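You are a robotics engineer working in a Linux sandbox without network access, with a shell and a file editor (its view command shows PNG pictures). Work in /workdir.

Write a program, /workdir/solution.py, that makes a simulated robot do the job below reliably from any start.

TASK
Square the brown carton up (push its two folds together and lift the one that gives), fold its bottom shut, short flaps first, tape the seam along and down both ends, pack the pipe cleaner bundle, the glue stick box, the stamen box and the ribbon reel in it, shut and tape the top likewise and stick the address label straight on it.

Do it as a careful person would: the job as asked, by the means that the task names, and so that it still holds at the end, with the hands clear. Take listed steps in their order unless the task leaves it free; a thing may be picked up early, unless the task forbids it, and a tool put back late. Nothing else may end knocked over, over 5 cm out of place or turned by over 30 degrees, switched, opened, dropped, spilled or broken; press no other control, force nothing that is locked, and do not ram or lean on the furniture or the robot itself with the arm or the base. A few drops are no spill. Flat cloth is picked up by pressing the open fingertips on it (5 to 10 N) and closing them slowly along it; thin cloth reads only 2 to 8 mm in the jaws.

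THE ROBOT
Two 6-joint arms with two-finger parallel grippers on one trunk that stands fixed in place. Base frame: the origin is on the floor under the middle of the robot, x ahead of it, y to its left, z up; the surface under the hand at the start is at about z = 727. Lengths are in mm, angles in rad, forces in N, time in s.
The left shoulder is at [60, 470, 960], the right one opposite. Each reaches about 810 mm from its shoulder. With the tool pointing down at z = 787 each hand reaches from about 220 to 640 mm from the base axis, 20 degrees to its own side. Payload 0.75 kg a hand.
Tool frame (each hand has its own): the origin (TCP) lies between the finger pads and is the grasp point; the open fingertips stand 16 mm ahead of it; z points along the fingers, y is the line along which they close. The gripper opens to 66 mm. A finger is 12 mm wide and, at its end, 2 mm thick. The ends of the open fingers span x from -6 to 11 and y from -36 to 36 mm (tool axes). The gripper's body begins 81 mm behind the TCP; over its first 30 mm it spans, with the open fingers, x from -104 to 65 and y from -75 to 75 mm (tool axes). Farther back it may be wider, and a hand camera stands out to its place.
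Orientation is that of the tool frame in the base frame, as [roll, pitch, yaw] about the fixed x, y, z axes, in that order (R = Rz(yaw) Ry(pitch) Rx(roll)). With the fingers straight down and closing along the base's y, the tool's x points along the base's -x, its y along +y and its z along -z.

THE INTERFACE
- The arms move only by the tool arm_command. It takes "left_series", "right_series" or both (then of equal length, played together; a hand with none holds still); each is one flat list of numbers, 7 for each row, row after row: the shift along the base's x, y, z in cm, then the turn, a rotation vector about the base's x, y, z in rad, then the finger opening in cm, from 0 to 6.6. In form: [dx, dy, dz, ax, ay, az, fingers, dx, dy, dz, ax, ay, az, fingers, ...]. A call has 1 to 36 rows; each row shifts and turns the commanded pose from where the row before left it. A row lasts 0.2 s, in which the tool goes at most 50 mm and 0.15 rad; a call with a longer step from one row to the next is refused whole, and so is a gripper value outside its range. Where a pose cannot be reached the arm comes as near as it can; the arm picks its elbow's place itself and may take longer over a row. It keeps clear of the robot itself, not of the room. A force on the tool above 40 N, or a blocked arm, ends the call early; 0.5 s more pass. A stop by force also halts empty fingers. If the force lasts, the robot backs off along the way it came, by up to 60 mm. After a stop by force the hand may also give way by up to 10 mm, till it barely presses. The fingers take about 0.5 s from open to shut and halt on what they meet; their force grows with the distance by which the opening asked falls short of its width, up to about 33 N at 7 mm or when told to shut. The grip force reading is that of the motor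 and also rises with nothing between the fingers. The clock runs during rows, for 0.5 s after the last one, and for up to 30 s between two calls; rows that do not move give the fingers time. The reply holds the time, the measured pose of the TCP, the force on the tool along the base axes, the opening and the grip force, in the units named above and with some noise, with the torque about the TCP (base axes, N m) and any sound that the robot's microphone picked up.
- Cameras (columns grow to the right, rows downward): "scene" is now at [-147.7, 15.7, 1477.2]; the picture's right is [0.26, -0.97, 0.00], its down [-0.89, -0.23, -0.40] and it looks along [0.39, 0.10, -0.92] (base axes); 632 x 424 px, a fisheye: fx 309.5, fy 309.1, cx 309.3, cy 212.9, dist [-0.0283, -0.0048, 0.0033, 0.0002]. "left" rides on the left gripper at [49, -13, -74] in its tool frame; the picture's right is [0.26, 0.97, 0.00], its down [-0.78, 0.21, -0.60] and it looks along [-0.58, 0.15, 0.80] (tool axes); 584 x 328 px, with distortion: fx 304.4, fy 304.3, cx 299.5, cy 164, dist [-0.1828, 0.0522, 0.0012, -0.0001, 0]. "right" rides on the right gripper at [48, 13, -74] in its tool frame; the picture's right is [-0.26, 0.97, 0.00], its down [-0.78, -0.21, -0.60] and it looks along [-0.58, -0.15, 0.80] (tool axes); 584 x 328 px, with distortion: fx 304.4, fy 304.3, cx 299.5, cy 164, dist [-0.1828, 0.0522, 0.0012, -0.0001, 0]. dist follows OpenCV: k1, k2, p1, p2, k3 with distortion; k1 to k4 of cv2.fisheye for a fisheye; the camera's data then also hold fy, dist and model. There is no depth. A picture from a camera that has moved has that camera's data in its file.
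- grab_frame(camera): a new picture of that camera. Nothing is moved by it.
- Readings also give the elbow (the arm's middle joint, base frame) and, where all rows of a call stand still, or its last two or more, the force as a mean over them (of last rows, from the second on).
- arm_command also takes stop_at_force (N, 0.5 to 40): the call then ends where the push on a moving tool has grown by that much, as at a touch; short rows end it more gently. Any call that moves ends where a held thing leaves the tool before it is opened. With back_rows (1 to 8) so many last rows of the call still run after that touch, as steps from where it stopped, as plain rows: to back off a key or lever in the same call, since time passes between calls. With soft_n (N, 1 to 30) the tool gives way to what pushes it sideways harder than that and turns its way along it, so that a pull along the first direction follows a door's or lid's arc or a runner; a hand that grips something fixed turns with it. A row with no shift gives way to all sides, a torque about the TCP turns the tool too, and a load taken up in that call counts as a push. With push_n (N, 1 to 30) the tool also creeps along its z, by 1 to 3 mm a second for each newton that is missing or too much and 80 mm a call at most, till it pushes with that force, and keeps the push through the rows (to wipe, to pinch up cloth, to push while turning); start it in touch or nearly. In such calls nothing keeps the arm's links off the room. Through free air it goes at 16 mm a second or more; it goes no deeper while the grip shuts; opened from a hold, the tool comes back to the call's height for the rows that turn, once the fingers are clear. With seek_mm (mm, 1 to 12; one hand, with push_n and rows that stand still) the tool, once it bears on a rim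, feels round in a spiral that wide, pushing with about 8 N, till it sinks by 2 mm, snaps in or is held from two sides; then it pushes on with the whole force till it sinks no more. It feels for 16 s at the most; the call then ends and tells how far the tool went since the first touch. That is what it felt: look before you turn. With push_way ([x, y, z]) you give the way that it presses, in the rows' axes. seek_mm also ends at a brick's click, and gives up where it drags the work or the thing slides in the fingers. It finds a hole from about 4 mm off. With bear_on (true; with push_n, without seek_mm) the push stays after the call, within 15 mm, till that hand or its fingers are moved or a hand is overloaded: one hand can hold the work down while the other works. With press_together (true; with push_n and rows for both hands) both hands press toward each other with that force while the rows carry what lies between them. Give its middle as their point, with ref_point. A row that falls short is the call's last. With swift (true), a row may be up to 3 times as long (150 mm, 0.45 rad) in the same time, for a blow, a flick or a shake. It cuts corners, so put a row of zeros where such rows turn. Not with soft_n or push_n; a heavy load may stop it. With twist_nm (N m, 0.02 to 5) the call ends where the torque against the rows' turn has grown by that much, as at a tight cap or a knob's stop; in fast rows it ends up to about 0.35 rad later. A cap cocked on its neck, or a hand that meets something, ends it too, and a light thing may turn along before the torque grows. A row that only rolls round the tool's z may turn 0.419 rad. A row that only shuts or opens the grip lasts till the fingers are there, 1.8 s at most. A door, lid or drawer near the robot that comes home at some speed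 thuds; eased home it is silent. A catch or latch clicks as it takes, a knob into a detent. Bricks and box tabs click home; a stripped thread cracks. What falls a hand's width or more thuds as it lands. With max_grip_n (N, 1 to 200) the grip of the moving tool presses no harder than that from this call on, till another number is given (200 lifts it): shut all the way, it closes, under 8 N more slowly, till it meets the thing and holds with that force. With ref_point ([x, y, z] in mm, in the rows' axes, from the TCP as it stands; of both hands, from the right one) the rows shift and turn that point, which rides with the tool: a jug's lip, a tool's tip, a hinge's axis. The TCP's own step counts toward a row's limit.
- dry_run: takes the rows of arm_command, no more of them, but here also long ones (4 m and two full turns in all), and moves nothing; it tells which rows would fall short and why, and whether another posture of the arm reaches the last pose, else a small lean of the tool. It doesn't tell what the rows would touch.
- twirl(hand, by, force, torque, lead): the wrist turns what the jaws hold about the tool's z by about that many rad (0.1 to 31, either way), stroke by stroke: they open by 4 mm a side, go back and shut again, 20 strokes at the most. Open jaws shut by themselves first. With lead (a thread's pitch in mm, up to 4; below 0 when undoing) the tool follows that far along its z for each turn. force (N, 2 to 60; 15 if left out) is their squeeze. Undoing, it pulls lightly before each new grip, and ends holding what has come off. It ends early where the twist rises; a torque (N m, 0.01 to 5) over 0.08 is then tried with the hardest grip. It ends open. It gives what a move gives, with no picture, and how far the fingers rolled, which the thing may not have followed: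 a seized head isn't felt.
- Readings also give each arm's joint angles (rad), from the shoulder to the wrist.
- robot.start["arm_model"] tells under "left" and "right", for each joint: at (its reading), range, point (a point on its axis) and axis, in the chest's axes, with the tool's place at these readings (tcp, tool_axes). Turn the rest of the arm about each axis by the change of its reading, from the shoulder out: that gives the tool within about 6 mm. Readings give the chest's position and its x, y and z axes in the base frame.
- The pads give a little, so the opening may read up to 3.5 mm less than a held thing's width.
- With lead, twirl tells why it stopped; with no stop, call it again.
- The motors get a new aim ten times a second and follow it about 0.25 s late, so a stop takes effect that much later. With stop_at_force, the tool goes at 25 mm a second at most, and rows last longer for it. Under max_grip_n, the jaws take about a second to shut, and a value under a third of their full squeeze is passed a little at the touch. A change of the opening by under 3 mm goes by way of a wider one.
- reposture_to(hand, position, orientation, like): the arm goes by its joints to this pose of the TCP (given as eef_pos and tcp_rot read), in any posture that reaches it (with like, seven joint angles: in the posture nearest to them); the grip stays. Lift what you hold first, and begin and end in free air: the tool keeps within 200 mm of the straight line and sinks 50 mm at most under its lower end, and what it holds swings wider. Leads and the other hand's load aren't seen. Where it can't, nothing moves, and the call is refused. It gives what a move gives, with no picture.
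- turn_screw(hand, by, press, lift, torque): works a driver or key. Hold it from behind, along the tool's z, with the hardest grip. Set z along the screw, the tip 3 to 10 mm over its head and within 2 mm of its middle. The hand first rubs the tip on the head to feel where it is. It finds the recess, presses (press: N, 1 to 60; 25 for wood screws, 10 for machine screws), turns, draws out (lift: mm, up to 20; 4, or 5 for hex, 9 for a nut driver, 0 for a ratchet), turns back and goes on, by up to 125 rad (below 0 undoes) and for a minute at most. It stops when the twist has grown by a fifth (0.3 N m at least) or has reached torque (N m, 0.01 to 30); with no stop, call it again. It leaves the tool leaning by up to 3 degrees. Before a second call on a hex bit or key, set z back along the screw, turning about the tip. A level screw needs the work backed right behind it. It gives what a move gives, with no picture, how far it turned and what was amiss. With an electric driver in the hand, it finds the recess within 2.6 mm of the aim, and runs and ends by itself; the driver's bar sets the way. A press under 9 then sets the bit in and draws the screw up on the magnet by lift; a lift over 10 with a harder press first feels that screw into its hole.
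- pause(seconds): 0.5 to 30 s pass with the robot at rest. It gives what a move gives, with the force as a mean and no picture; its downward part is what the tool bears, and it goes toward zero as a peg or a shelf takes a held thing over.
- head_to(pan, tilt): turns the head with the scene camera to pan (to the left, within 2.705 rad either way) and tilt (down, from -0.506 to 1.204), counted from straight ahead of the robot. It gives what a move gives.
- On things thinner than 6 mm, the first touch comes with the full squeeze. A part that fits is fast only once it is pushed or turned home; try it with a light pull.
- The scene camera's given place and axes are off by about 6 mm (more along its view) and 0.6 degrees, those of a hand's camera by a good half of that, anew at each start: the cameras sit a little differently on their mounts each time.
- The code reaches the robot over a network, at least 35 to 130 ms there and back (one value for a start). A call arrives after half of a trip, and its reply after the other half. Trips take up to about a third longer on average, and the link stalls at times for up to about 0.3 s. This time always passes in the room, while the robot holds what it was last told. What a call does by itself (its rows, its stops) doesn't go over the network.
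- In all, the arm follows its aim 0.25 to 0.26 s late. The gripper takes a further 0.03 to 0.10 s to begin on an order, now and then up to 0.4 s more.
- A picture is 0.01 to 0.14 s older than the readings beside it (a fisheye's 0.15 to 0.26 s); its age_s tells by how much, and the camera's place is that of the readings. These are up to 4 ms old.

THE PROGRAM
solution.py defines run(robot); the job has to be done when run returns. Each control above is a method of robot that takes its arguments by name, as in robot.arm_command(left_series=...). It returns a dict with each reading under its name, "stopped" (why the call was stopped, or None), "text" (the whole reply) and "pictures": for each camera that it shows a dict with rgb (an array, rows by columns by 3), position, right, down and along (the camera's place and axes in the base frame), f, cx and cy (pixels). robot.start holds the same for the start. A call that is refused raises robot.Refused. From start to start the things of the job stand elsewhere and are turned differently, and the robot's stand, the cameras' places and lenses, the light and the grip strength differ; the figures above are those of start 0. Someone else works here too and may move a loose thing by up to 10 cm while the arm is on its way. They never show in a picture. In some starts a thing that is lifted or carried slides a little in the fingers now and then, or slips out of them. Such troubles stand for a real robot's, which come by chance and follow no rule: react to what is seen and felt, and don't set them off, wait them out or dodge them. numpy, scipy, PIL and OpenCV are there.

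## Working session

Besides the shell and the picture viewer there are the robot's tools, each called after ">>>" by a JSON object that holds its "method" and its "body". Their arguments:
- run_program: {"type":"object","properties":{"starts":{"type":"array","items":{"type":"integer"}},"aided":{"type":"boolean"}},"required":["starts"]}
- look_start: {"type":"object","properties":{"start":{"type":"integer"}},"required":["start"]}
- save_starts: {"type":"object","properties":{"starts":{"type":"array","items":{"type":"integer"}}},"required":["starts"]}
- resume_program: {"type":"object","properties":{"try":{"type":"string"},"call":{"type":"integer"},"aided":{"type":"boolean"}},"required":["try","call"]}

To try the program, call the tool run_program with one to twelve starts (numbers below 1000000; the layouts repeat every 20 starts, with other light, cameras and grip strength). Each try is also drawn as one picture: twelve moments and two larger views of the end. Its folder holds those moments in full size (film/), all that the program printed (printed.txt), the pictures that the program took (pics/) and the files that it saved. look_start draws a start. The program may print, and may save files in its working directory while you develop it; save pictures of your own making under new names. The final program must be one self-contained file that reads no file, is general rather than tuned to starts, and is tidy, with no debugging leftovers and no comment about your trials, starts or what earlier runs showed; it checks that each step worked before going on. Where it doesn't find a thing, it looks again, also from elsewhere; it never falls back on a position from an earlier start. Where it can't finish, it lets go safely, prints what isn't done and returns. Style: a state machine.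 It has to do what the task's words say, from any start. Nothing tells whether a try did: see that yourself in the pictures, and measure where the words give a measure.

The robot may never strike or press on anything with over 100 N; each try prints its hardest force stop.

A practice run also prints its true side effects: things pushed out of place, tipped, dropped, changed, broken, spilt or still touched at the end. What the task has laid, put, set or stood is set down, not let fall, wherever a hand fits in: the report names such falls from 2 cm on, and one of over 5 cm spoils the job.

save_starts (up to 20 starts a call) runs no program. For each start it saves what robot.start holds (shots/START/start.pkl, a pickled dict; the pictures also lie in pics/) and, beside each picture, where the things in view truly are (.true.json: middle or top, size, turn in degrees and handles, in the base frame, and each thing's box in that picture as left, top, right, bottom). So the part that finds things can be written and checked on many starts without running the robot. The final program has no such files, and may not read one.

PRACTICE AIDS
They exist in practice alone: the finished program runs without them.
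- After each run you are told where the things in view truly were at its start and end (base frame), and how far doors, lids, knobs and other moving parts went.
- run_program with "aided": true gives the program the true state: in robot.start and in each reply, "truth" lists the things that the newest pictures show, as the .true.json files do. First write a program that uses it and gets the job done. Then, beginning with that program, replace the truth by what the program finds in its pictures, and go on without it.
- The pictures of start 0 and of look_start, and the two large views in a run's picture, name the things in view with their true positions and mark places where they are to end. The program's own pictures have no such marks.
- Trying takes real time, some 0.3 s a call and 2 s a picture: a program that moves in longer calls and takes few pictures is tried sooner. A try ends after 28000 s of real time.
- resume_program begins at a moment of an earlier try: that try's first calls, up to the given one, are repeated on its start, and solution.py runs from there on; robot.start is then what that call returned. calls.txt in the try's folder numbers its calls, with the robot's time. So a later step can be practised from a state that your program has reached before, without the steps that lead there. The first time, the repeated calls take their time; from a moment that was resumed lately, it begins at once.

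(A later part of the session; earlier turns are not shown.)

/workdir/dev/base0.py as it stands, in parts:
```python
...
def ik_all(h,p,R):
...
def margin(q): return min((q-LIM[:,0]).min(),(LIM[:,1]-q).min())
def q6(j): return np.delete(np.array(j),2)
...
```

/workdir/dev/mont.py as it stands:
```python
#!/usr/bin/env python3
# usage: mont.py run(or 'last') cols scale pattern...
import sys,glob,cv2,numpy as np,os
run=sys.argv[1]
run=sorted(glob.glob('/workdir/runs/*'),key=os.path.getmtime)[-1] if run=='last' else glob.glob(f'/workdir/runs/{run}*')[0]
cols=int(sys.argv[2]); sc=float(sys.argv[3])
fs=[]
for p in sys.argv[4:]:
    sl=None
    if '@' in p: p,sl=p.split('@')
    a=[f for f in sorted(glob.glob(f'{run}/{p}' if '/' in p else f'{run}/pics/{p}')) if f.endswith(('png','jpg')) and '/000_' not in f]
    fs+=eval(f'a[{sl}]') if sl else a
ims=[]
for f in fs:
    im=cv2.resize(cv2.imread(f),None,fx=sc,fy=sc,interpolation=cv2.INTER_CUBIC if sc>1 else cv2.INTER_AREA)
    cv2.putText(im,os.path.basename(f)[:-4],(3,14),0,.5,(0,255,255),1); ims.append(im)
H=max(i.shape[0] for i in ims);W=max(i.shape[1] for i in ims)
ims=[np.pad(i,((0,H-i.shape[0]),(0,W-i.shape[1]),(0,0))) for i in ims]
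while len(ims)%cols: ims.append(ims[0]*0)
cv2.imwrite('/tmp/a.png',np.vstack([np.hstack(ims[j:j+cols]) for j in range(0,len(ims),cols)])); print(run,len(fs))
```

View /tmp/a.png

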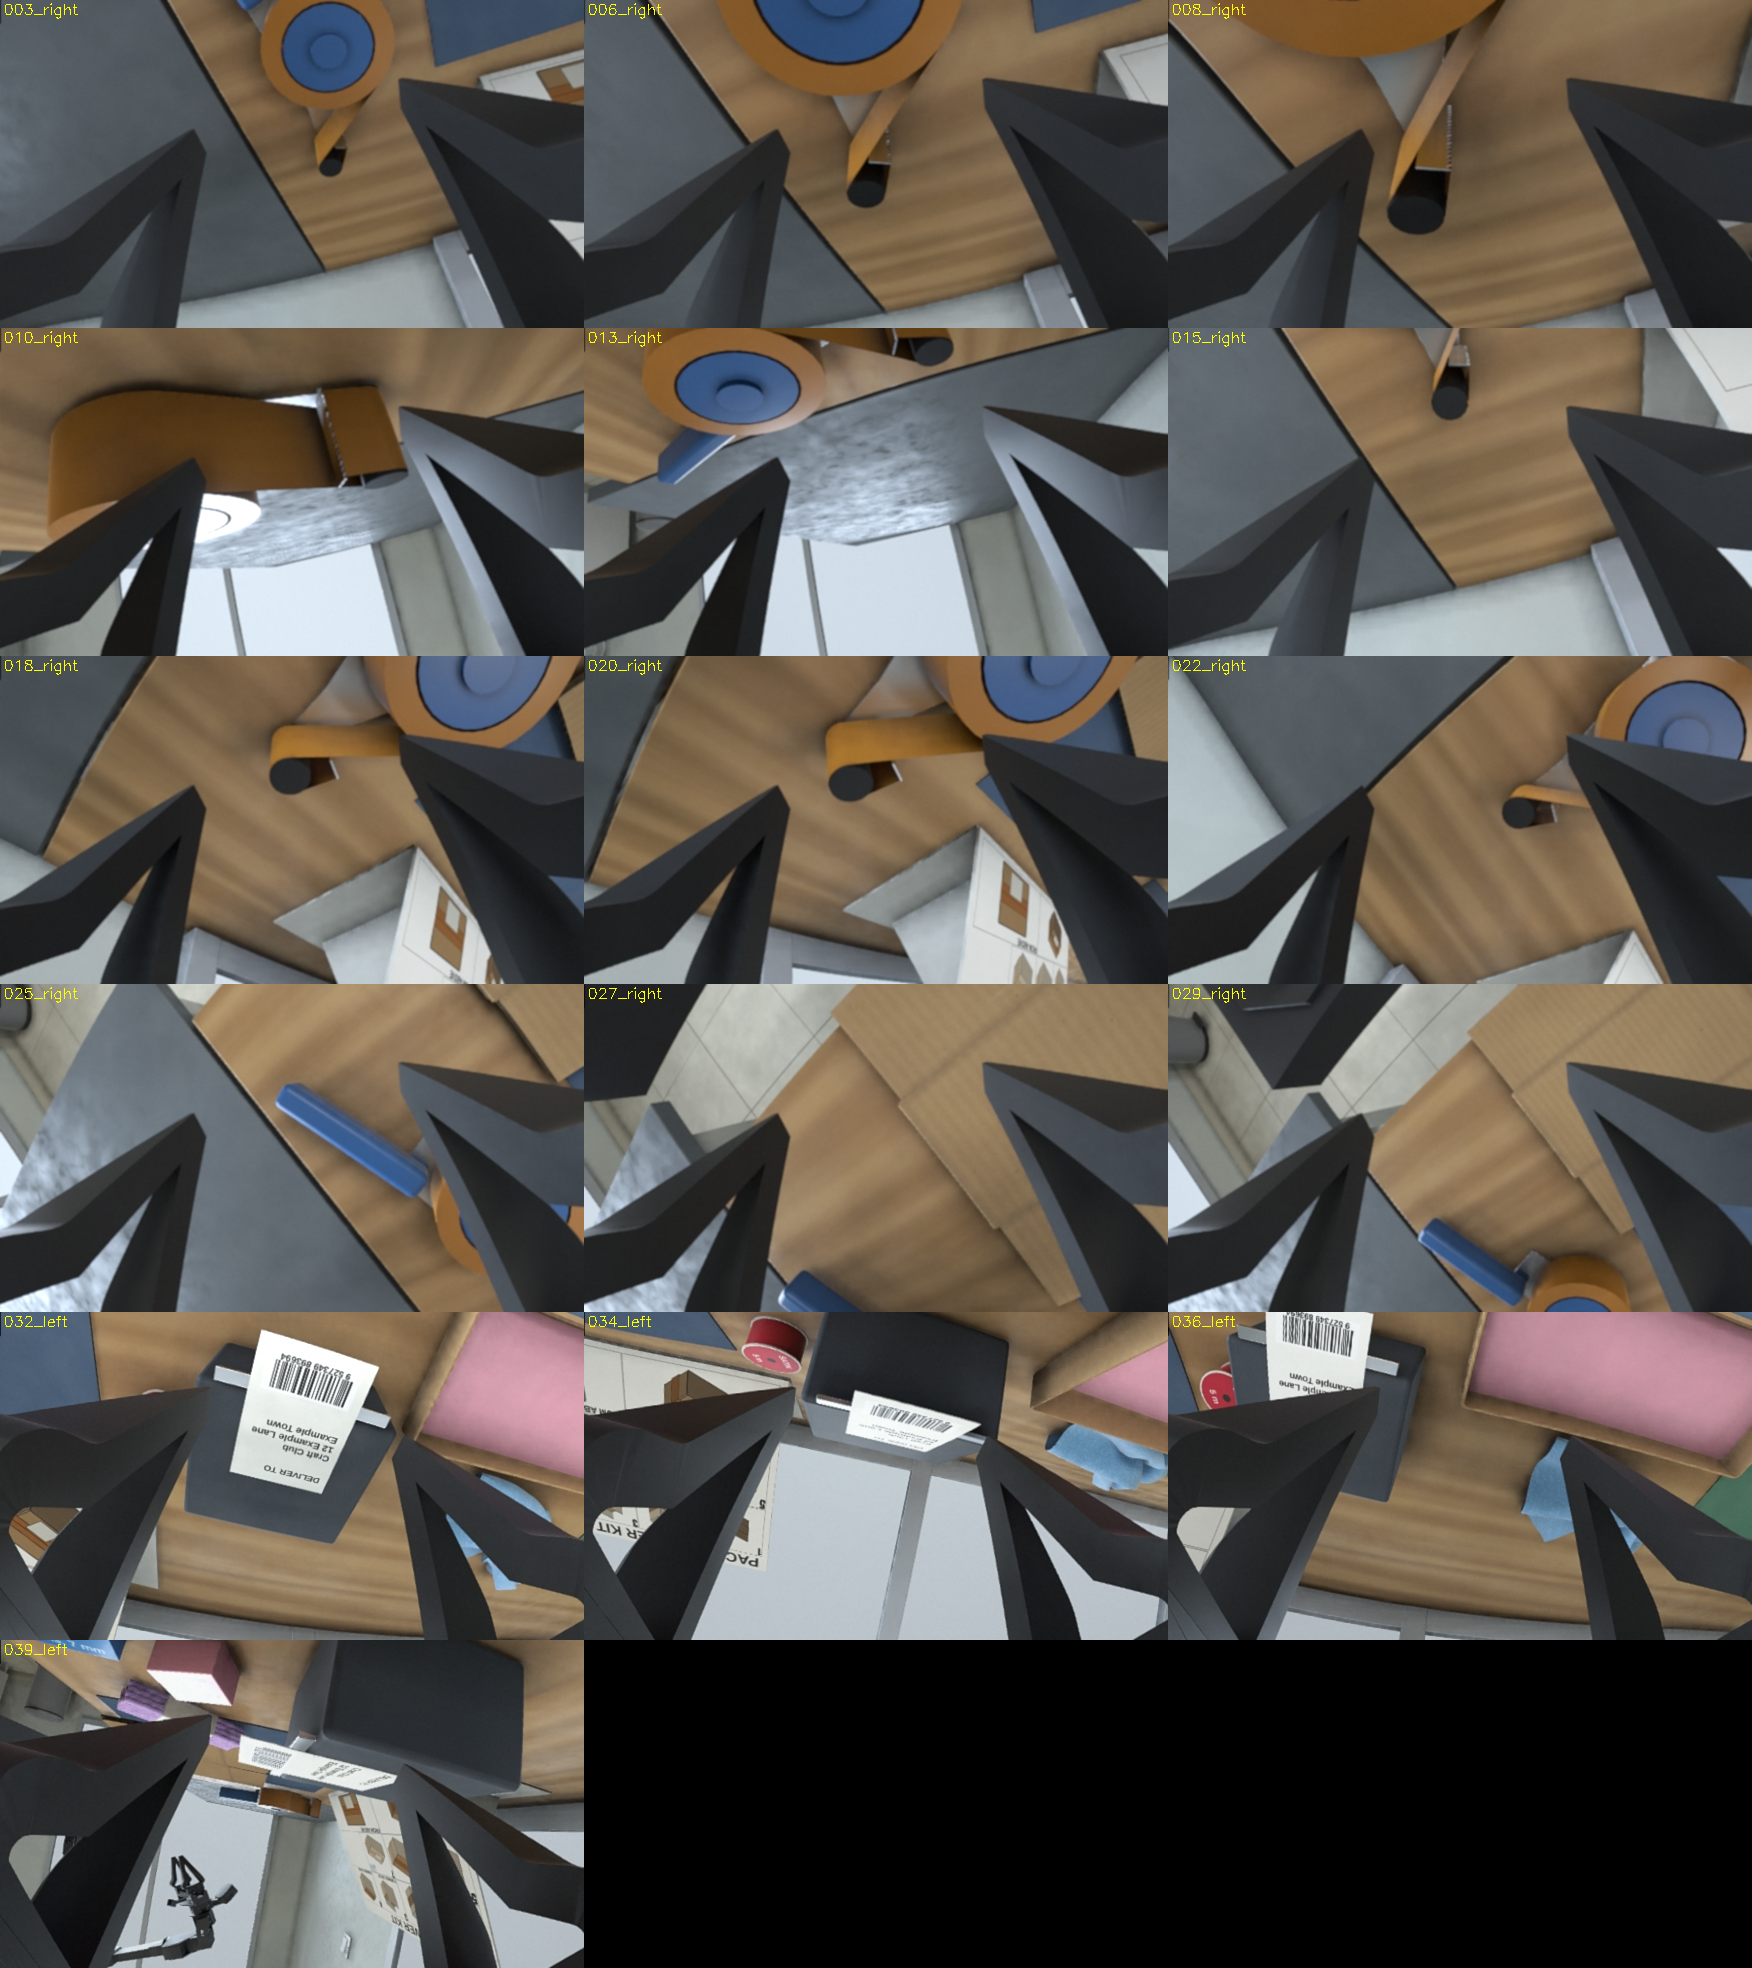

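```bash
cd /workdir
cat > dev/lib.py <<'E'
import numpy as np, cv2, math, time, pickle
from scipy.spatial.transform import Rotation as Rot
np.set_printoptions(precision=1, suppress=True, linewidth=200)
A=lambda *v: np.array(v,float)
X,Y,Z=np.eye(3)
def unit(v):
    v=np.asarray(v,float); return v/np.linalg.norm(v)
def frame(z,y):
    z=unit(z); y=np.asarray(y,float); y=unit(y-z*(y@z)); return np.column_stack([np.cross(y,z),y,z])
def rot(ax,a): return Rot.from_rotvec(unit(ax)*math.radians(a)).as_matrix()
def rz(a): return rot(Z,a)
def ry(a): return rot(Y,a)
def rx(a): return rot(X,a)
DOWN=frame([0,0,-1],[0,1,0])
def aim(head,pitch,roll=0):
    "tool points to heading head, pitch below level; roll 0: camera underneath"
    return rz(head)@ry(pitch-90)@DOWN@rz(roll)
E
sed -n '/^LIM=/,$p' dev/base0.py >> dev/lib.py
cat >> dev/lib.py <<'E'
HANDS=('left','right')
class B:
    def __init__(s,robot):
        s.r=robot; s.last=robot.start
        if 'left_eef_pos' not in s.last: s.last=robot.pause(seconds=0.5)
        s.cmd={h:s.pose(h) for h in HANDS}
        s.grip={h:(s.last[h+'_grip_width'] if s.last[h+'_gripper_force']<3 else 0) for h in HANDS}
        s.log=[]; s.n=0
    def pose(s,h):
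        return np.array(s.last[h+'_eef_pos']),Rot.from_euler('xyz',s.last[h+'_tcp_rot']).as_matrix()
    def q(s,h): return q6(s.last[h+'_joint angles'])
    def F(s,h): return np.array(s.last[h+'_contact_force'])
    def move(s,step=35,ang=0.12,hold=0,quiet=False,**kw):
        T={h:kw.pop(h) for h in HANDS if h in kw}
        T={h:(w if isinstance(w,list) else [w]) for h,w in T.items()}
        m=max(len(w) for w in T.values()); rows={h:[] for h in T}; cur=dict(s.cmd); q={h:s.q(h) for h in T}; poses={h:[] for h in T}
        for k in range(m):
            n=1; seg={}
            for h,w in T.items():
                p,R,g=w[min(k,len(w)-1)]; p0,R0=cur[h]
                p=p0 if p is None else np.array(p,float); R=R0 if R is None else R
                if g is not None: s.grip[h]=g
                seg[h]=(p-p0,Rot.from_matrix(R@R0.T).as_rotvec(),p0,R0); cur[h]=(p,R)
                n=max(n,math.ceil(np.linalg.norm(seg[h][0])/step),math.ceil(np.linalg.norm(seg[h][1])/ang))
            for h,(d,v,p0,R0) in seg.items():
                for i in range(1,n+1):
                    P=(p0+d*i/n,Rot.from_rotvec(v*i/n).as_matrix()@R0); poses[h].append(P)
                    c=ik_all(h,*P)
                    if not c: raise RuntimeError(f'{h} out of reach {P[0]}')
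                    c=min(c,key=lambda x:abs(x-q[h]).max())
                    if margin(c)<0.03 or abs(c-q[h]).max()>1.2: raise RuntimeError(f'{h} limit at {P[0]} {np.degrees(c)} from {np.degrees(q[h])}')
                    q[h]=c
                    rows[h].append(list(d/n/10)+list(v/n)+[min(s.grip[h]/10,6.6)])
        for h in T:
            rows[h]+=[[0]*6+rows[h][-1][6:]]*hold; poses[h]+=[poses[h][-1]]*hold
        N=len(rows[h])
        for i in range(0,N,36):
            s.last=s.r.arm_command(**{h+'_series':[float(x) for r in rows[h][i:i+36] for x in r] for h in T},**kw); s.n+=1
            for h in T: s.cmd[h]=poses[h][min(i+36,N)-1]
            extra=[l for l in s.last['text'].split('\n') if not l.startswith(('t:','left_','right_','chest','head','left joints','right joints'))]
            if extra: print('   TEXT',extra)
            if s.last['stopped']: break
        for h in T:
            p,R=s.pose(h)
            if not quiet: print(f"#{s.n} {s.last['t']:.1f}",h[0],'at',p,'err',p-s.cmd[h][0],np.degrees(Rot.from_matrix(R@s.cmd[h][1].T).as_rotvec()),'F',s.F(h),'w',s.last[h+'_grip_width'],s.last['stopped'] or '')
            if s.last['stopped'] or 'push_n' in kw or 'soft_n' in kw: s.cmd[h]=(p,s.cmd[h][1] if Rot.from_matrix(R@s.cmd[h][1].T).magnitude()<0.04 else R)
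        return s.last
    def pic(s,c):
        r=s.r.grab_frame(camera=c); s.n+=1; s.truth=r.get('truth',[])
        P=r['pictures'][c]
        s.log.append(dict(n=s.n,cam=c,pic=P,truth=s.truth,read={k:v for k,v in s.last.items() if k not in('pictures','truth','text')}))
        return P
    def save(s): pickle.dump(s.log,open('log.pkl','wb'))
    def carton(s,T=None):
        T=s.last.get('truth',[]) if T is None else T
        o=[]
        for t in T:
            n=t['name']
            if n=='brown carton': o.insert(0,f"C{t['centre']} yaw {t['yaw']} tilt {t['tilt']}")
            elif n.startswith('brown carton') and 'now' in t: o.append(''.join(w[0] for w in n.split()[2:])+f"={t['now']:.0f}")
        print('    ',' '.join(o))
    def head(s,pan,tilt):
        s.last=s.r.head_to(pan=pan,tilt=tilt); s.n+=1
def run(robot):
    b=B(robot)
    try: main(b)
    finally:
        b.save(); print('.'*1500)
E
cat > dev/e1.py <<'E'
def main(b):
    b.head(-0.3,0.9)
    RL=aim(-90,60); RR=aim(90,50)
    b.move(left=([433,25,800],RL,66),right=([433,-400,800],RR,66))
    b.pic('scene')
    b.move(left=([433,22,730],RL,66),stop_at_force=5)
    b.move(right=([433,-390,730],RR,66),stop_at_force=5)
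    b.pic('left');b.pic('right')
    zl=b.pose('left')[0][2]; zr=b.pose('right')[0][2]
    b.move(left=([433,12,zl+1],RL,66),right=([433,-385,zr+1],RR,66))
    for y in(-378,-373,-368,-363):
        b.move(right=([433,y,zr+1],RR,66)); b.carton(); print(b.F('left'))
    b.pic('right')
    for th in (5,10,20,30,45,60,75,90):
        r=143-th*0.3
        b.move(right=([433,-210-12-r*math.cos(math.radians(th)),zr+1+r*math.sin(math.radians(th))],RR,66),step=8); b.carton()
        if th in(30,90): b.pic('scene'); b.carton(b.truth)
    b.move(right=([433,-330,zr+120],RR,66),step=8); b.carton()
    b.pic('scene'); b.carton(b.truth)
    b.move(right=(None,None,66),hold=20); b.carton()
    b.move(right=([433,-170,zr+100],RR,66),step=8); b.carton()
    b.pic('scene'); b.carton(b.truth)
    b.move(right=([433,-330,zr+120],RR,66),step=8); b.carton()
    b.pic('scene'); b.carton(b.truth)
    for t in b.truth:
        if 'carton' in t['name']: print(t)
E
cat dev/lib.py dev/e1.py > solution.py
```

```text
(no output)
```

>>> {"method": "run_program", "body": {"starts": [16], "aided": true}}

```text
start 16: the program ran to its end; ended at 43 s after 30 calls; force stops 0; side effects: none; picture: runs/005_start16/film.png
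truly, at the start (base frame, mm): brown carton middle [433.0, -105.0, 729.0], turned -90.0 degrees; pipe cleaner bundle middle [383.0, 82.0, 737.0], turned 0.0 degrees; brown carton inside top [388.0, -105.0, 805.0], turned -90.0 degrees; glue stick box middle [363.0, 155.0, 734.0], turned -2.0 degrees; stamen box middle [376.0, 247.0, 739.0], turned -163.0 degrees; ribbon reel middle [488.0, 140.0, 737.0], turned 92.0 degrees; address label middle [556.0, 145.0, 800.0], turned -90.0 degrees; brown carton front bottom flap middle [344.0, -105.0, 729.0], turned to 0.0 degrees (shut 90.0, open 0.0); brown carton back bottom flap middle [344.0, -255.0, 738.0], turned to 0.0 degrees (shut 90.0, open 0.0); brown carton left bottom flap middle [348.0, -75.0, 735.0], turned to 0.0 degrees (shut 90.0, open 0.0); brown carton back wall middle [433.0, -255.0, 738.0], turned to 178.0 degrees (shut 90.0, open 0.0); brown carton left wall middle [433.0, -75.0, 735.0], turned to 2.0 degrees (shut 90.0, open 0.0); brown carton front top flap middle [522.0, -105.0, 729.0], turned to 0.0 degrees (shut 90.0, open 0.0); brown carton back top flap middle [522.0, -255.0, 738.0], turned to 0.0 degrees (shut 90.0, open 0.0); brown carton left top flap middle [518.0, -75.0, 735.0], turned to 0.0 degrees (shut 90.0, open 0.0); label feeder middle [594.0, 145.0, 762.0], turned -90.0 degrees
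truly, at the end (base frame, mm): brown carton middle [433.0, -105.0, 729.0], turned -90.0 degrees; pipe cleaner bundle middle [383.0, 82.0, 737.0], turned 0.0 degrees; brown carton inside top [388.0, -105.0, 805.0], turned -90.0 degrees; glue stick box middle [363.0, 155.0, 734.0], turned -2.0 degrees; stamen box middle [376.0, 247.0, 739.0], turned -163.0 degrees; ribbon reel middle [488.0, 140.0, 737.0], turned 92.0 degrees; address label middle [556.0, 145.0, 800.0], turned -90.0 degrees; brown carton left wall middle [433.0, -75.0, 735.0], turned to 2.0 degrees (shut 90.0, open 0.0); brown carton left top flap middle [518.0, -75.0, 735.0], turned to 0.0 degrees (shut 90.0, open 0.0); brown carton left bottom flap middle [348.0, -75.0, 735.0], turned to 0.0 degrees (shut 90.0, open 0.0); brown carton front top flap middle [522.0, -105.0, 729.0], turned to 0.0 degrees (shut 90.0, open 0.0); brown carton front bottom flap middle [344.0, -105.0, 729.0], turned to 0.0 degrees (shut 90.0, open 0.0); brown carton back wall middle [433.0, -255.0, 738.0], turned to 178.0 degrees (shut 90.0, open 0.0); brown carton back top flap middle [522.0, -255.0, 738.0], turned to 0.0 degrees (shut 90.0, open 0.0); brown carton back bottom flap middle [344.0, -255.0, 738.0], turned to 0.0 degrees (shut 90.0, open 0.0); label feeder middle [594.0, 145.0, 762.0], turned -90.0 degrees
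truly, parts that move: brown carton front bottom flap turns from 90 (shut) to 0 (open) degrees: 0 at the start, 0 to 0 on the way, 0 at the end; brown carton back bottom flap turns from 90 (shut) to 0 (open) degrees: 0 at the start, 0 to 0 on the way, 0 at the end; brown carton left bottom flap turns from 90 (shut) to 0 (open) degrees: 0 at the start, 0 to 0 on the way, 0 at the end; brown carton back wall turns from 90 (shut) to 0 (open) degrees: 178 at the start, 178 to 178 on the way, 178 at the end; brown carton left wall turns from 90 (shut) to 0 (open) degrees: 2 at the start, 2 to 2 on the way, 2 at the end; brown carton front top flap turns from 90 (shut) to 0 (open) degrees: 0 at the start, 0 to 0 on the way, 0 at the end; brown carton back top flap turns from 90 (shut) to 0 (open) degrees: 0 at the start, 0 to 0 on the way, 0 at the end; brown carton left top flap turns from 90 (shut) to 0 (open) degrees: 0 at the start, 0 to 0 on the way, 0 at the end
0, -105.0, 729.0], 'handles': [[314.0, -71.0, 729.0]], 'moves': 'turns', 'axis': [0.0, 1.0, 0.0], 'pivot': [382.0, -105.0, 729.0], 'now': 0.0, 'shut_open': [90.0, 0.0]}
{'name': 'brown carton right wall', 'centre': [433.0, -285.0, 731.0], 'moves': 'turns', 'axis': [-1.0, 0.0, 0.0], 'pivot': [433.0, -210.0, 730.0], 'now': 2.0, 'shut_open': [90.0, 0.0]}
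{'name': 'brown carton back wall', 'centre': [433.0, -255.0, 738.0], 'moves': 'turns', 'axis': [-1.0, 0.0, 0.0], 'pivot': [433.0, -360.0, 736.0], 'now': 178.0, 'shut_open': [90.0, 0.0]}
{'name': 'brown carton right top flap', 'centre': [518.0, -285.0, 731.0], 'handles': [[548.0, -285.0, 731.0]], 'moves': 'turns', 'axis': [0.0, -1.0, 0.03], 'pivot': [480.0, -285.0, 731.0], 'now': -0.0, 'shut_open': [90.0, 0.0]}
{'name': 'brown carton right bottom flap', 'centre': [348.0, -285.0, 731.0], 'handles': [[318.0, -261.0, 731.0]], 'moves': 'turns', 'axis': [0.0, 1.0, -0.03], 'pivot': [386.0, -285.0, 731.0], 'now': -0.0, 'shut_open': [90.0, 0.0]}
............................................................................................................................................................................................................................................................................................................................................................................................................................................................................................................................................................................................................................................................................................................................................................................................................................................................................................................................................................................................................................................................................................................................................................................................................................................................................................................................................................................................................................................................................................................................................................
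```

```bash
cd /workdir; cat > dev/pr <<'E'
#!/bin/bash
d=$(ls -dt /workdir/runs/* | head -1); [ -n "$1" ] && d=$(ls -d /workdir/runs/$1* | head -1)
grep -v '^\.\.\.\.' $d/printed.txt | cut -c1-${2:-260}
E
chmod +x dev/pr; dev/pr; dev/mont.py last 3 0.8 '*'
```

```text
#2 4.8 l at [430.1  28.7 799. ] err [-2.9  3.7 -1. ] [ 0.2  1.5 -0.3] F [-4.2  3.2  1.3] w 66.1 
#2 4.8 r at [ 429.6 -397.3  804.5] err [-3.4  2.7  4.5] [0.6 1.4 0.1] F [-3.1  0.6  1.4] w 66.1 
   TEXT ["stopped in row 3 (left hand): the force on the tool changed by as much as was asked; the commanded pose now lies on the row's line, as far along as the tool got"]
#4 8.0 l at [430.4  27.7 745.6] err [-2.6  5.7 15.6] [ 0.1  2.  -0.2] F [-4.1  2.6  3.4] w 66.1 stopped in row 3 (left hand): the force on the tool changed by as much as was asked; the commanded pose now lies on the row's line, as far along as the tool got
   TEXT ["stopped in row 3 (right hand): the force on the tool changed by as much as was asked; the commanded pose now lies on the row's line, as far along as the tool got"]
#5 10.6 r at [ 427.4 -388.2  761.6] err [-5.6  1.8 31.6] [0.8 1.2 1.4] F [ 1.4  2.  -0.5] w 66.1 stopped in row 3 (right hand): the force on the tool changed by as much as was asked; the commanded pose now lies on the row's line, as far along as the tool got
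#8 11.5 l at [432.5  12.  750.8] err [-0.5  0.   4. ] [-0.1  1.6 -0.3] F [-4.6  3.   2.2] w 66.1 
#8 11.5 r at [ 432.4 -388.4  764. ] err [-0.6 -3.4  1.4] [0.7 1.8 0.3] F [-2.9  1.8  0.7] w 66.1 
#9 12.2 r at [ 432.7 -382.   764.8] err [-0.3 -4.   2.2] [0.8 1.9 0.7] F [-1.8  0.6  1.1] w 66.1 
     C[433.0, -105.0, 729.0] yaw -90.0 tilt 0 lw=2 rw=2 ltf=0 lbf=0 bw=178 rbf=-0 rtf=-0 ftf=0
[-4.8  4.3  1.2]
#10 13.0 r at [ 433.8 -377.1  764.5] err [ 0.8 -4.1  1.9] [0.7 1.8 0.6] F [ 1.3 -0.8 -0.6] w 66.1 
     C[433.0, -105.0, 729.0] yaw -90.0 tilt 0 lw=2 rw=2 ltf=0 lbf=0 bw=178 rbf=-0 rtf=-0 ftf=0
[-3.6  4.3  1.8]
#11 13.8 r at [ 434.4 -372.1  764.5] err [ 1.4 -4.1  1.9] [0.6 1.7 0.7] F [ 0.7 -0.5 -1.7] w 66.1 
     C[433.0, -105.0, 729.0] yaw -90.0 tilt 0 lw=2 rw=2 ltf=0 lbf=0 bw=178 rbf=-0 rtf=-0 ftf=0
[-3.8  4.4  1.6]
#12 14.5 r at [ 435.2 -367.1  764.7] err [ 2.2 -4.1  2.1] [0.7 1.5 0.5] F [ 2.3 -0.7 -1.7] w 66.1 
     C[433.0, -105.0, 729.0] yaw -90.0 tilt 0 lw=2 rw=2 bw=178 ltf=0 lbf=0 rtf=-0 rbf=-0 ftf=0
[-3.7  4.3  2.4]
#14 15.5 r at [ 435.6 -366.9  773.2] err [ 2.6 -3.9 -1.7] [0.7 1.7 0. ] F [ 4.6 -0.6 -3. ] w 66.1 
     C[433.0, -105.0, 729.0] yaw -90.0 tilt 0 lw=2 rw=2 bw=178 ltf=0 lbf=0 rtf=-0 rbf=-0 ftf=0
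#15 16.5 r at [ 435.6 -365.2  784.9] err [ 2.6 -5.3 -2. ] [0.7 1.8 0. ] F [ 4.8 -0.3 -3.4] w 66.1 
     C[433.0, -105.0, 729.0] yaw -90.0 tilt 0 lw=2 rw=2 ltf=0 lbf=0 bw=178 rtf=-0 rbf=-0 ftf=0 fbf=0
#16 17.9 r at [ 436.4 -356.6  807.3] err [ 3.4 -5.9 -2.2] [ 0.6  1.7 -0.1] F [ 4.6 -1.  -3.7] w 66.1 
     C[433.0, -105.0, 729.0] yaw -90.0 tilt 0 lw=2 rw=2 ltf=0 lbf=0 bw=178 rtf=-0 rbf=-0 ftf=0 fbf=0
#17 19.0 r at [ 435.5 -343.1  826.6] err [ 2.5 -5.1 -3. ] [ 0.7  2.  -0.1] F [ 2.9 -0.5 -2.8] w 66.1 
     C[433.0, -105.0, 729.0] yaw -90.0 tilt 0 lw=2 rw=2 ltf=0 lbf=0 bw=178 rtf=-0 rbf=-0 ftf=0 fbf=0
     C[433.0, -105.0, 729.0] yaw -90.0 tilt 0 lw=2 rw=2 ltf=0 lbf=0 bw=178 rtf=-0 rbf=-0 ftf=0 fbf=0
#19 20.6 r at [ 432.7 -319.3  848.7] err [-0.3 -5.7 -5.5] [ 0.6  2.6 -0.2] F [-0.6  0.6 -2.3] w 66.1 
     C[433.0, -105.0, 729.0] yaw -90.0 tilt 0 lw=2 ltf=0 lbf=0 rw=2 bw=178 ftf=0 fbf=0 rbf=-0 rtf=-0
#20 22.2 r at [ 431.3 -290.1  864.7] err [-1.7 -5.6 -6.2] [0.4 2.9 0.3] F [ 0.1 -0.8 -2.7] w 66.1 
     C[433.0, -105.0, 729.0] yaw -90.0 tilt 0 lw=2 ltf=0 lbf=0 bw=178 rw=2 ftf=0 fbf=0 rbf=-0 bbf=0
#21 23.7 r at [ 432.7 -259.9  872.5] err [-0.3 -6.7 -6.5] [0.2 2.7 0.3] F [-0.5 -0.1 -3.1] w 66.1 
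     C[433.0, -105.0, 729.0] yaw -90.0 tilt 0 lw=2 ltf=0 lbf=0 bw=178 rw=2 ftf=0 fbf=0 bbf=0 btf=0
#22 25.1 r at [ 432.8 -229.2  879. ] err [-0.2 -7.2  0.4] [0.2 1.7 0.4] F [-3.1 -1.1  1.1] w 66.1 
     C[433.0, -105.0, 729.0] yaw -90.0 tilt 0 lw=2 ltf=0 lbf=0 bw=178 ftf=0 fbf=0 rw=2 bbf=0 btf=0
     C[433.0, -105.0, 729.0] yaw -90.0 tilt 0 lw=2 ltf=0 lbf=0 bw=178 ftf=0 fbf=0 rw=2 bbf=0 btf=0
#24 28.5 r at [ 437.8 -332.9  879.2] err [ 4.8 -2.9 -2.4] [ 0.7  2.  -0. ] F [ 5.2  0.7 -2.6] w 66.1 
     C[433.0, -105.0, 729.0] yaw -90.0 tilt 0 lw=2 ltf=0 lbf=0 ftf=0 fbf=0 rw=2 bw=178 rtf=-0 rbf=-0
     C[433.0, -105.0, 729.0] yaw -90.0 tilt 0 lw=2 ltf=0 lbf=0 ftf=0 fbf=0 rw=2 bw=178 rtf=-0 rbf=-0
#26 33.3 r at [ 436.7 -333.2  879.6] err [ 3.7 -3.2 -2. ] [ 0.7  2.  -0. ] F [ 3.1  0.5 -3. ] w 66.1 
     C[433.0, -105.0, 729.0] yaw -90.0 tilt 0 lw=2 ltf=0 lbf=0 ftf=0 fbf=0 rw=2 bw=178 rtf=-0 rbf=-0
#27 38.0 r at [ 433.1 -177.7  862. ] err [ 0.1 -7.7  0.4] [0.1 1.5 0.4] F [-3.7 -2.7  0.7] w 66.1 
     C[433.0, -105.0, 729.0] yaw -90.0 tilt 0 lw=2 ltf=0 lbf=0 ftf=0 bw=178 fbf=0 rw=2 btf=0 bbf=0
     C[433.0, -105.0, 729.0] yaw -90.0 tilt 0 lw=2 ltf=0 lbf=0 ftf=0 bw=178 fbf=0 rw=2 btf=0 bbf=0
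#29 42.8 r at [ 437.7 -333.5  879. ] err [ 4.7 -3.5 -2.6] [ 0.7  1.9 -0.1] F [ 5.7  0.2 -2.3] w 66.1 
     C[433.0, -105.0, 729.0] yaw -90.0 tilt 0 lw=2 ltf=0 lbf=0 ftf=0 fbf=0 rw=2 bw=178 rtf=-0 rbf=-0
     C[433.0, -105.0, 729.0] yaw -90.0 tilt 0 lw=2 ltf=0 lbf=0 ftf=0 fbf=0 rw=2 bw=178 rtf=-0 rbf=-0
{'name': 'brown carton', 'centre': [433.0, -105.0, 729.0], 'size': [210.0, 101.0, 4.0], 'yaw': -90.0, 'tilt': 0, 'foot_top_z': [727.0, 730.0]}
{'name': 'brown carton inside', 'top': [388.0, -105.0, 805.0], 'size': [198.0, 138.0], 'yaw': -90.0}
{'name': 'brown carton left wall', 'centre': [433.0, -75.0, 735.0], 'moves': 'turns', 'axis': [-1.0, 0.0, 0.0], 'pivot': [433.0, -150.0, 736.0], 'now': 2.0, 'shut_open': [90.0, 0.0]}
{'name': 'brown carton left top flap', 'centre': [518.0, -75.0, 735.0], 'handles': [[548.0, -75.0, 735.0]], 'moves': 'turns', 'axis': [0.0, 1.0, -0.03], 'pivot': [480.0, -75.0, 735.0], 'now': 0.0, 'shut_open': [90.0, 0.0]}
{'name': 'brown carton left bottom flap', 'centre': [348.0, -75.0, 735.0], 'handles': [[318.0, -99.0, 736.0]], 'moves': 'turns', 'axis': [0.0, -1.0, 0.03], 'pivot': [386.0, -75.0, 735.0], 'now': 0.0, 'shut_open': [90.0, 0.0]}
{'name': 'brown carton front top flap', 'centre': [522.0, -105.0, 729.0], 'handles': [[552.0, -105.0, 729.0]], 'moves': 'turns', 'axis': [0.0, -1.0, 0.0], 'pivot': [484.0, -105.0, 729.0], 'now': 0.0, 'shut_open': [90.0, 0.0]}
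{'name': 'brown carton front bottom flap', 'centre': [344.0, -105.0, 729.0], 'handles': [[314.0, -71.0, 729.0]], 'moves': 'turns', 'axis': [0.0, 1.0, 0.0], 'pivot': [382.0, -105.0, 729.0], 'now': 0.0, 'shut_open': [90.0, 0.0]}
{'name': 'brown carton right wall', 'centre': [433.0, -285.0, 731.0], 'moves': 'turns', 'axis': [-1.0, 0.0, 0.0], 'pivot': [433.0, -210.0, 730.0], 'now': 2.0, 'shut_open': [90.0, 0.0]}
{'name': 'brown carton back wall', 'centre': [433.0, -255.0, 738.0], 'moves': 'turns', 'axis': [-1.0, 0.0, 0.0], 'pivot': [433.0, -360.0, 736.0], 'now': 178.0, 'shut_open': [90.0, 0.0]}
{'name': 'brown carton right top flap', 'centre': [518.0, -285.0, 731.0], 'handles': [[548.0, -285.0, 731.0]], 'moves': 'turns', 'axis': [0.0, -1.0, 0.03], 'pivot': [480.0, -285.0, 731.0], 'now': -0.0, 'shut_open': [90.0, 0.0]}
{'name': 'brown carton right bottom flap', 'centre': [348.0, -285.0, 731.0], 'handles': [[318.0, -261.0, 731.0]], 'moves': 'turns', 'axis': [0.0, 1.0, -0.03], 'pivot': [386.0, -285.0, 731.0], 'now': -0.0, 'shut_open': [90.0, 0.0]}
/workdir/runs/005_start16 9
```

View /tmp/a.png

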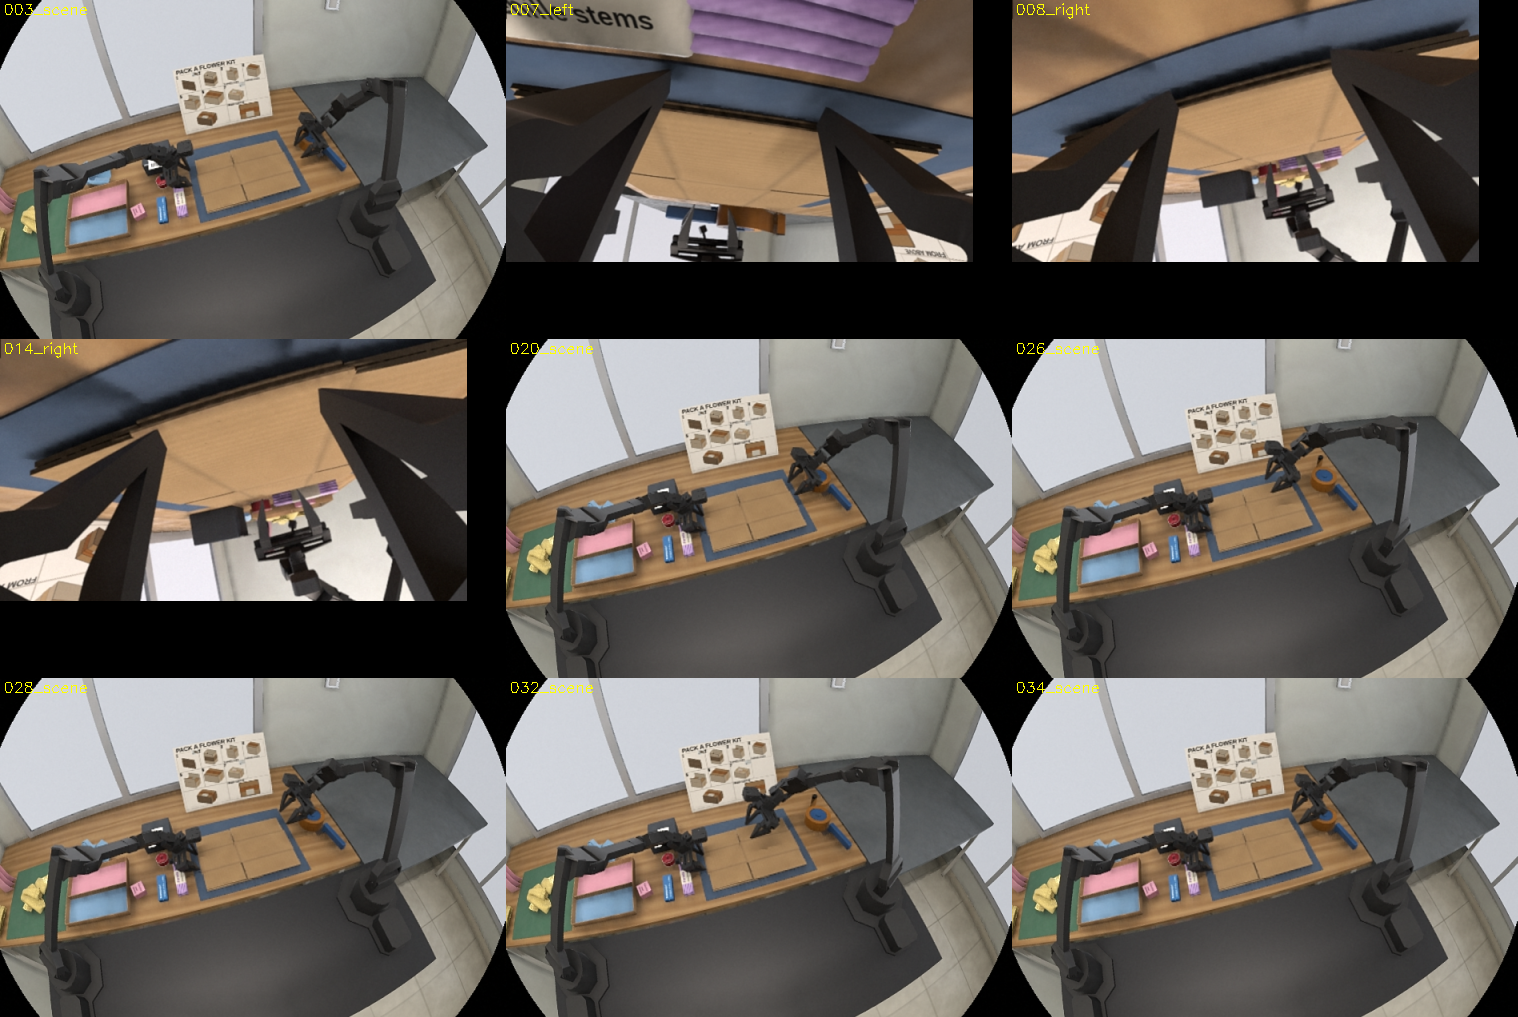

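```bash
cd /workdir && python3 - <<'E'
s=open('dev/lib.py').read()
s=s.replace("""            if extra: print('   TEXT',extra)""","""            if extra and not s.last['stopped']: print('   TEXT',extra)""")
s=s.replace("""s.last[h+'_grip_width'],s.last['stopped'] or '')""","""s.last[h+'_grip_width'],'dq',((s.q(h)-min(ik_all(h,*s.cmd[h]),key=lambda x:abs(x-s.q(h)).max()))*1000).round().astype(int),(s.last['stopped'] or '')[:90])""")
s=s.replace("print('.'*1500)","print(' '*1500)")
s=s.replace("""        print('    ',' '.join(o))""","""        print('    ',' '.join(o[:1]+sorted(x for x in o[1:] if not x.endswith(('f=0','f=-0')))))""")
open('dev/lib.py','w').write(s)
s=open('dev/e1.py').read()
s=s.replace("730],RL,66),stop_at_force=5)","750],RL,66));b.move(left=([433,22,730],RL,66),step=4)").replace("730],RR,66),stop_at_force=5)","750],RR,66));b.move(right=([433,-390,730],RR,66),step=4)")
s=s[:s.index("    for t in b.truth")]
open('dev/e1.py','w').write(s)
E
cat dev/lib.py dev/e1.py > solution.py; sed -i "s/grep -v '^[^']*'/grep -v '^ *\$'/" dev/pr
```

```text
(no output)
```

>>> {"method": "run_program", "body": {"starts": [16], "aided": true}}

```text
start 16: the program ran to its end; ended at 43 s after 32 calls; force stops 1, the hardest at 40 N; side effects: post carton left is still touched; picture: runs/006_start16/film.png
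truly, at the start (base frame, mm): brown carton middle [433.0, -105.0, 729.0], turned -90.0 degrees; pipe cleaner bundle middle [383.0, 82.0, 737.0], turned 0.0 degrees; brown carton inside top [388.0, -105.0, 805.0], turned -90.0 degrees; glue stick box middle [363.0, 155.0, 734.0], turned -2.0 degrees; stamen box middle [376.0, 247.0, 739.0], turned -163.0 degrees; ribbon reel middle [488.0, 140.0, 737.0], turned 92.0 degrees; address label middle [556.0, 145.0, 800.0], turned -90.0 degrees; brown carton front bottom flap middle [344.0, -105.0, 729.0], turned to 0.0 degrees (shut 90.0, open 0.0); brown carton back bottom flap middle [344.0, -255.0, 738.0], turned to 0.0 degrees (shut 90.0, open 0.0); brown carton left bottom flap middle [348.0, -75.0, 735.0], turned to 0.0 degrees (shut 90.0, open 0.0); brown carton back wall middle [433.0, -255.0, 738.0], turned to 178.0 degrees (shut 90.0, open 0.0); brown carton left wall middle [433.0, -75.0, 735.0], turned to 2.0 degrees (shut 90.0, open 0.0); brown carton front top flap middle [522.0, -105.0, 729.0], turned to 0.0 degrees (shut 90.0, open 0.0); brown carton back top flap middle [522.0, -255.0, 738.0], turned to 0.0 degrees (shut 90.0, open 0.0); brown carton left top flap middle [518.0, -75.0, 735.0], turned to 0.0 degrees (shut 90.0, open 0.0); label feeder middle [594.0, 145.0, 762.0], turned -90.0 degrees
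truly, at the end (base frame, mm): brown carton middle [436.0, -98.0, 729.0], turned -91.0 degrees; pipe cleaner bundle middle [383.0, 82.0, 737.0], turned 0.0 degrees; brown carton inside top [391.0, -97.0, 805.0], turned -91.0 degrees; glue stick box middle [363.0, 155.0, 734.0], turned -2.0 degrees; stamen box middle [376.0, 247.0, 739.0], turned -163.0 degrees; ribbon reel middle [488.0, 140.0, 737.0], turned 92.0 degrees; address label middle [556.0, 145.0, 800.0], turned -90.0 degrees; brown carton left wall middle [437.0, -68.0, 735.0], turned to 2.0 degrees (shut 90.0, open 0.0); brown carton left bottom flap middle [352.0, -66.0, 735.0], turned to 0.0 degrees (shut 90.0, open 0.0); brown carton left top flap middle [522.0, -70.0, 735.0], turned to 0.0 degrees (shut 90.0, open 0.0); brown carton front bottom flap middle [347.0, -96.0, 729.0], turned to 0.0 degrees (shut 90.0, open 0.0); brown carton front top flap middle [525.0, -101.0, 729.0], turned to 0.0 degrees (shut 90.0, open 0.0); brown carton back wall middle [432.0, -248.0, 738.0], turned to 178.0 degrees (shut 90.0, open 0.0); brown carton back top flap middle [521.0, -250.0, 738.0], turned to 0.0 degrees (shut 90.0, open 0.0); brown carton back bottom flap middle [343.0, -246.0, 738.0], turned to 0.0 degrees (shut 90.0, open 0.0); label feeder middle [594.0, 145.0, 762.0], turned -90.0 degrees
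truly, parts that move: brown carton front bottom flap turns from 90 (shut) to 0 (open) degrees: 0 at the start, 0 to 0 on the way, 0 at the end; brown carton back bottom flap turns from 90 (shut) to 0 (open) degrees: 0 at the start, 0 to 0 on the way, 0 at the end; brown carton left bottom flap turns from 90 (shut) to 0 (open) degrees: 0 at the start, 0 to 0 on the way, 0 at the end; brown carton back wall turns from 90 (shut) to 0 (open) degrees: 178 at the start, 178 to 178 on the way, 178 at the end; brown carton left wall turns from 90 (shut) to 0 (open) degrees: 2 at the start, 2 to 2 on the way, 2 at the end; brown carton front top flap turns from 90 (shut) to 0 (open) degrees: 0 at the start, 0 to 0 on the way, 0 at the end; brown carton back top flap turns from 90 (shut) to 0 (open) degrees: 0 at the start, 0 to 0 on the way, 0 at the end; brown carton left top flap turns from 90 (shut) to 0 (open) degrees: 0 at the start, 0 to 0 on the way, 0 at the end
4] w 66.1 dq [  4  17 -14  -1  23  17] 
     C[436.0, -98.0, 729.0] yaw -91.0 tilt 0 bw=178 lw=2 rw=2
     C[436.0, -98.0, 729.0] yaw -91.0 tilt 0 bw=178 lw=2 rw=2
   TEXT ['stops so far: 1, the hardest at 40 N']
#28 32.9 r at [ 430.6 -327.5  865.8] err [-2.4  2.5 -1.4] [0.6 1.9 0.4] F [ 2.6  1.3 -2.1] w 66.1 dq [  2  15 -12  -3  25  17] 
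     C[436.0, -98.0, 729.0] yaw -91.0 tilt 0 bw=178 lw=2 rw=2
   TEXT ['stops so far: 1, the hardest at 40 N']
#29 37.6 r at [ 427.6 -171.9  848.2] err [-5.4 -1.9  1. ] [0.2 1.3 0.7] F [-3.3 -2.4  2.3] w 66.1 dq [-5 -2  5 -7 28  5] 
     C[436.0, -98.0, 729.0] yaw -91.0 tilt 0 bw=178 lw=2 rw=2
     C[436.0, -98.0, 729.0] yaw -91.0 tilt 0 bw=178 lw=2 rw=2
   TEXT ['stops so far: 1, the hardest at 40 N']
#31 42.5 r at [ 431.  -327.4  865.4] err [-2.   2.6 -1.8] [0.6 1.8 0.2] F [ 4.9 -0.3 -3.7] w 66.1 dq [  2  17 -12  -1  23  17] 
     C[436.0, -98.0, 729.0] yaw -91.0 tilt 0 bw=178 lw=2 rw=2
     C[436.0, -98.0, 729.0] yaw -91.0 tilt 0 bw=178 lw=2 rw=2
```

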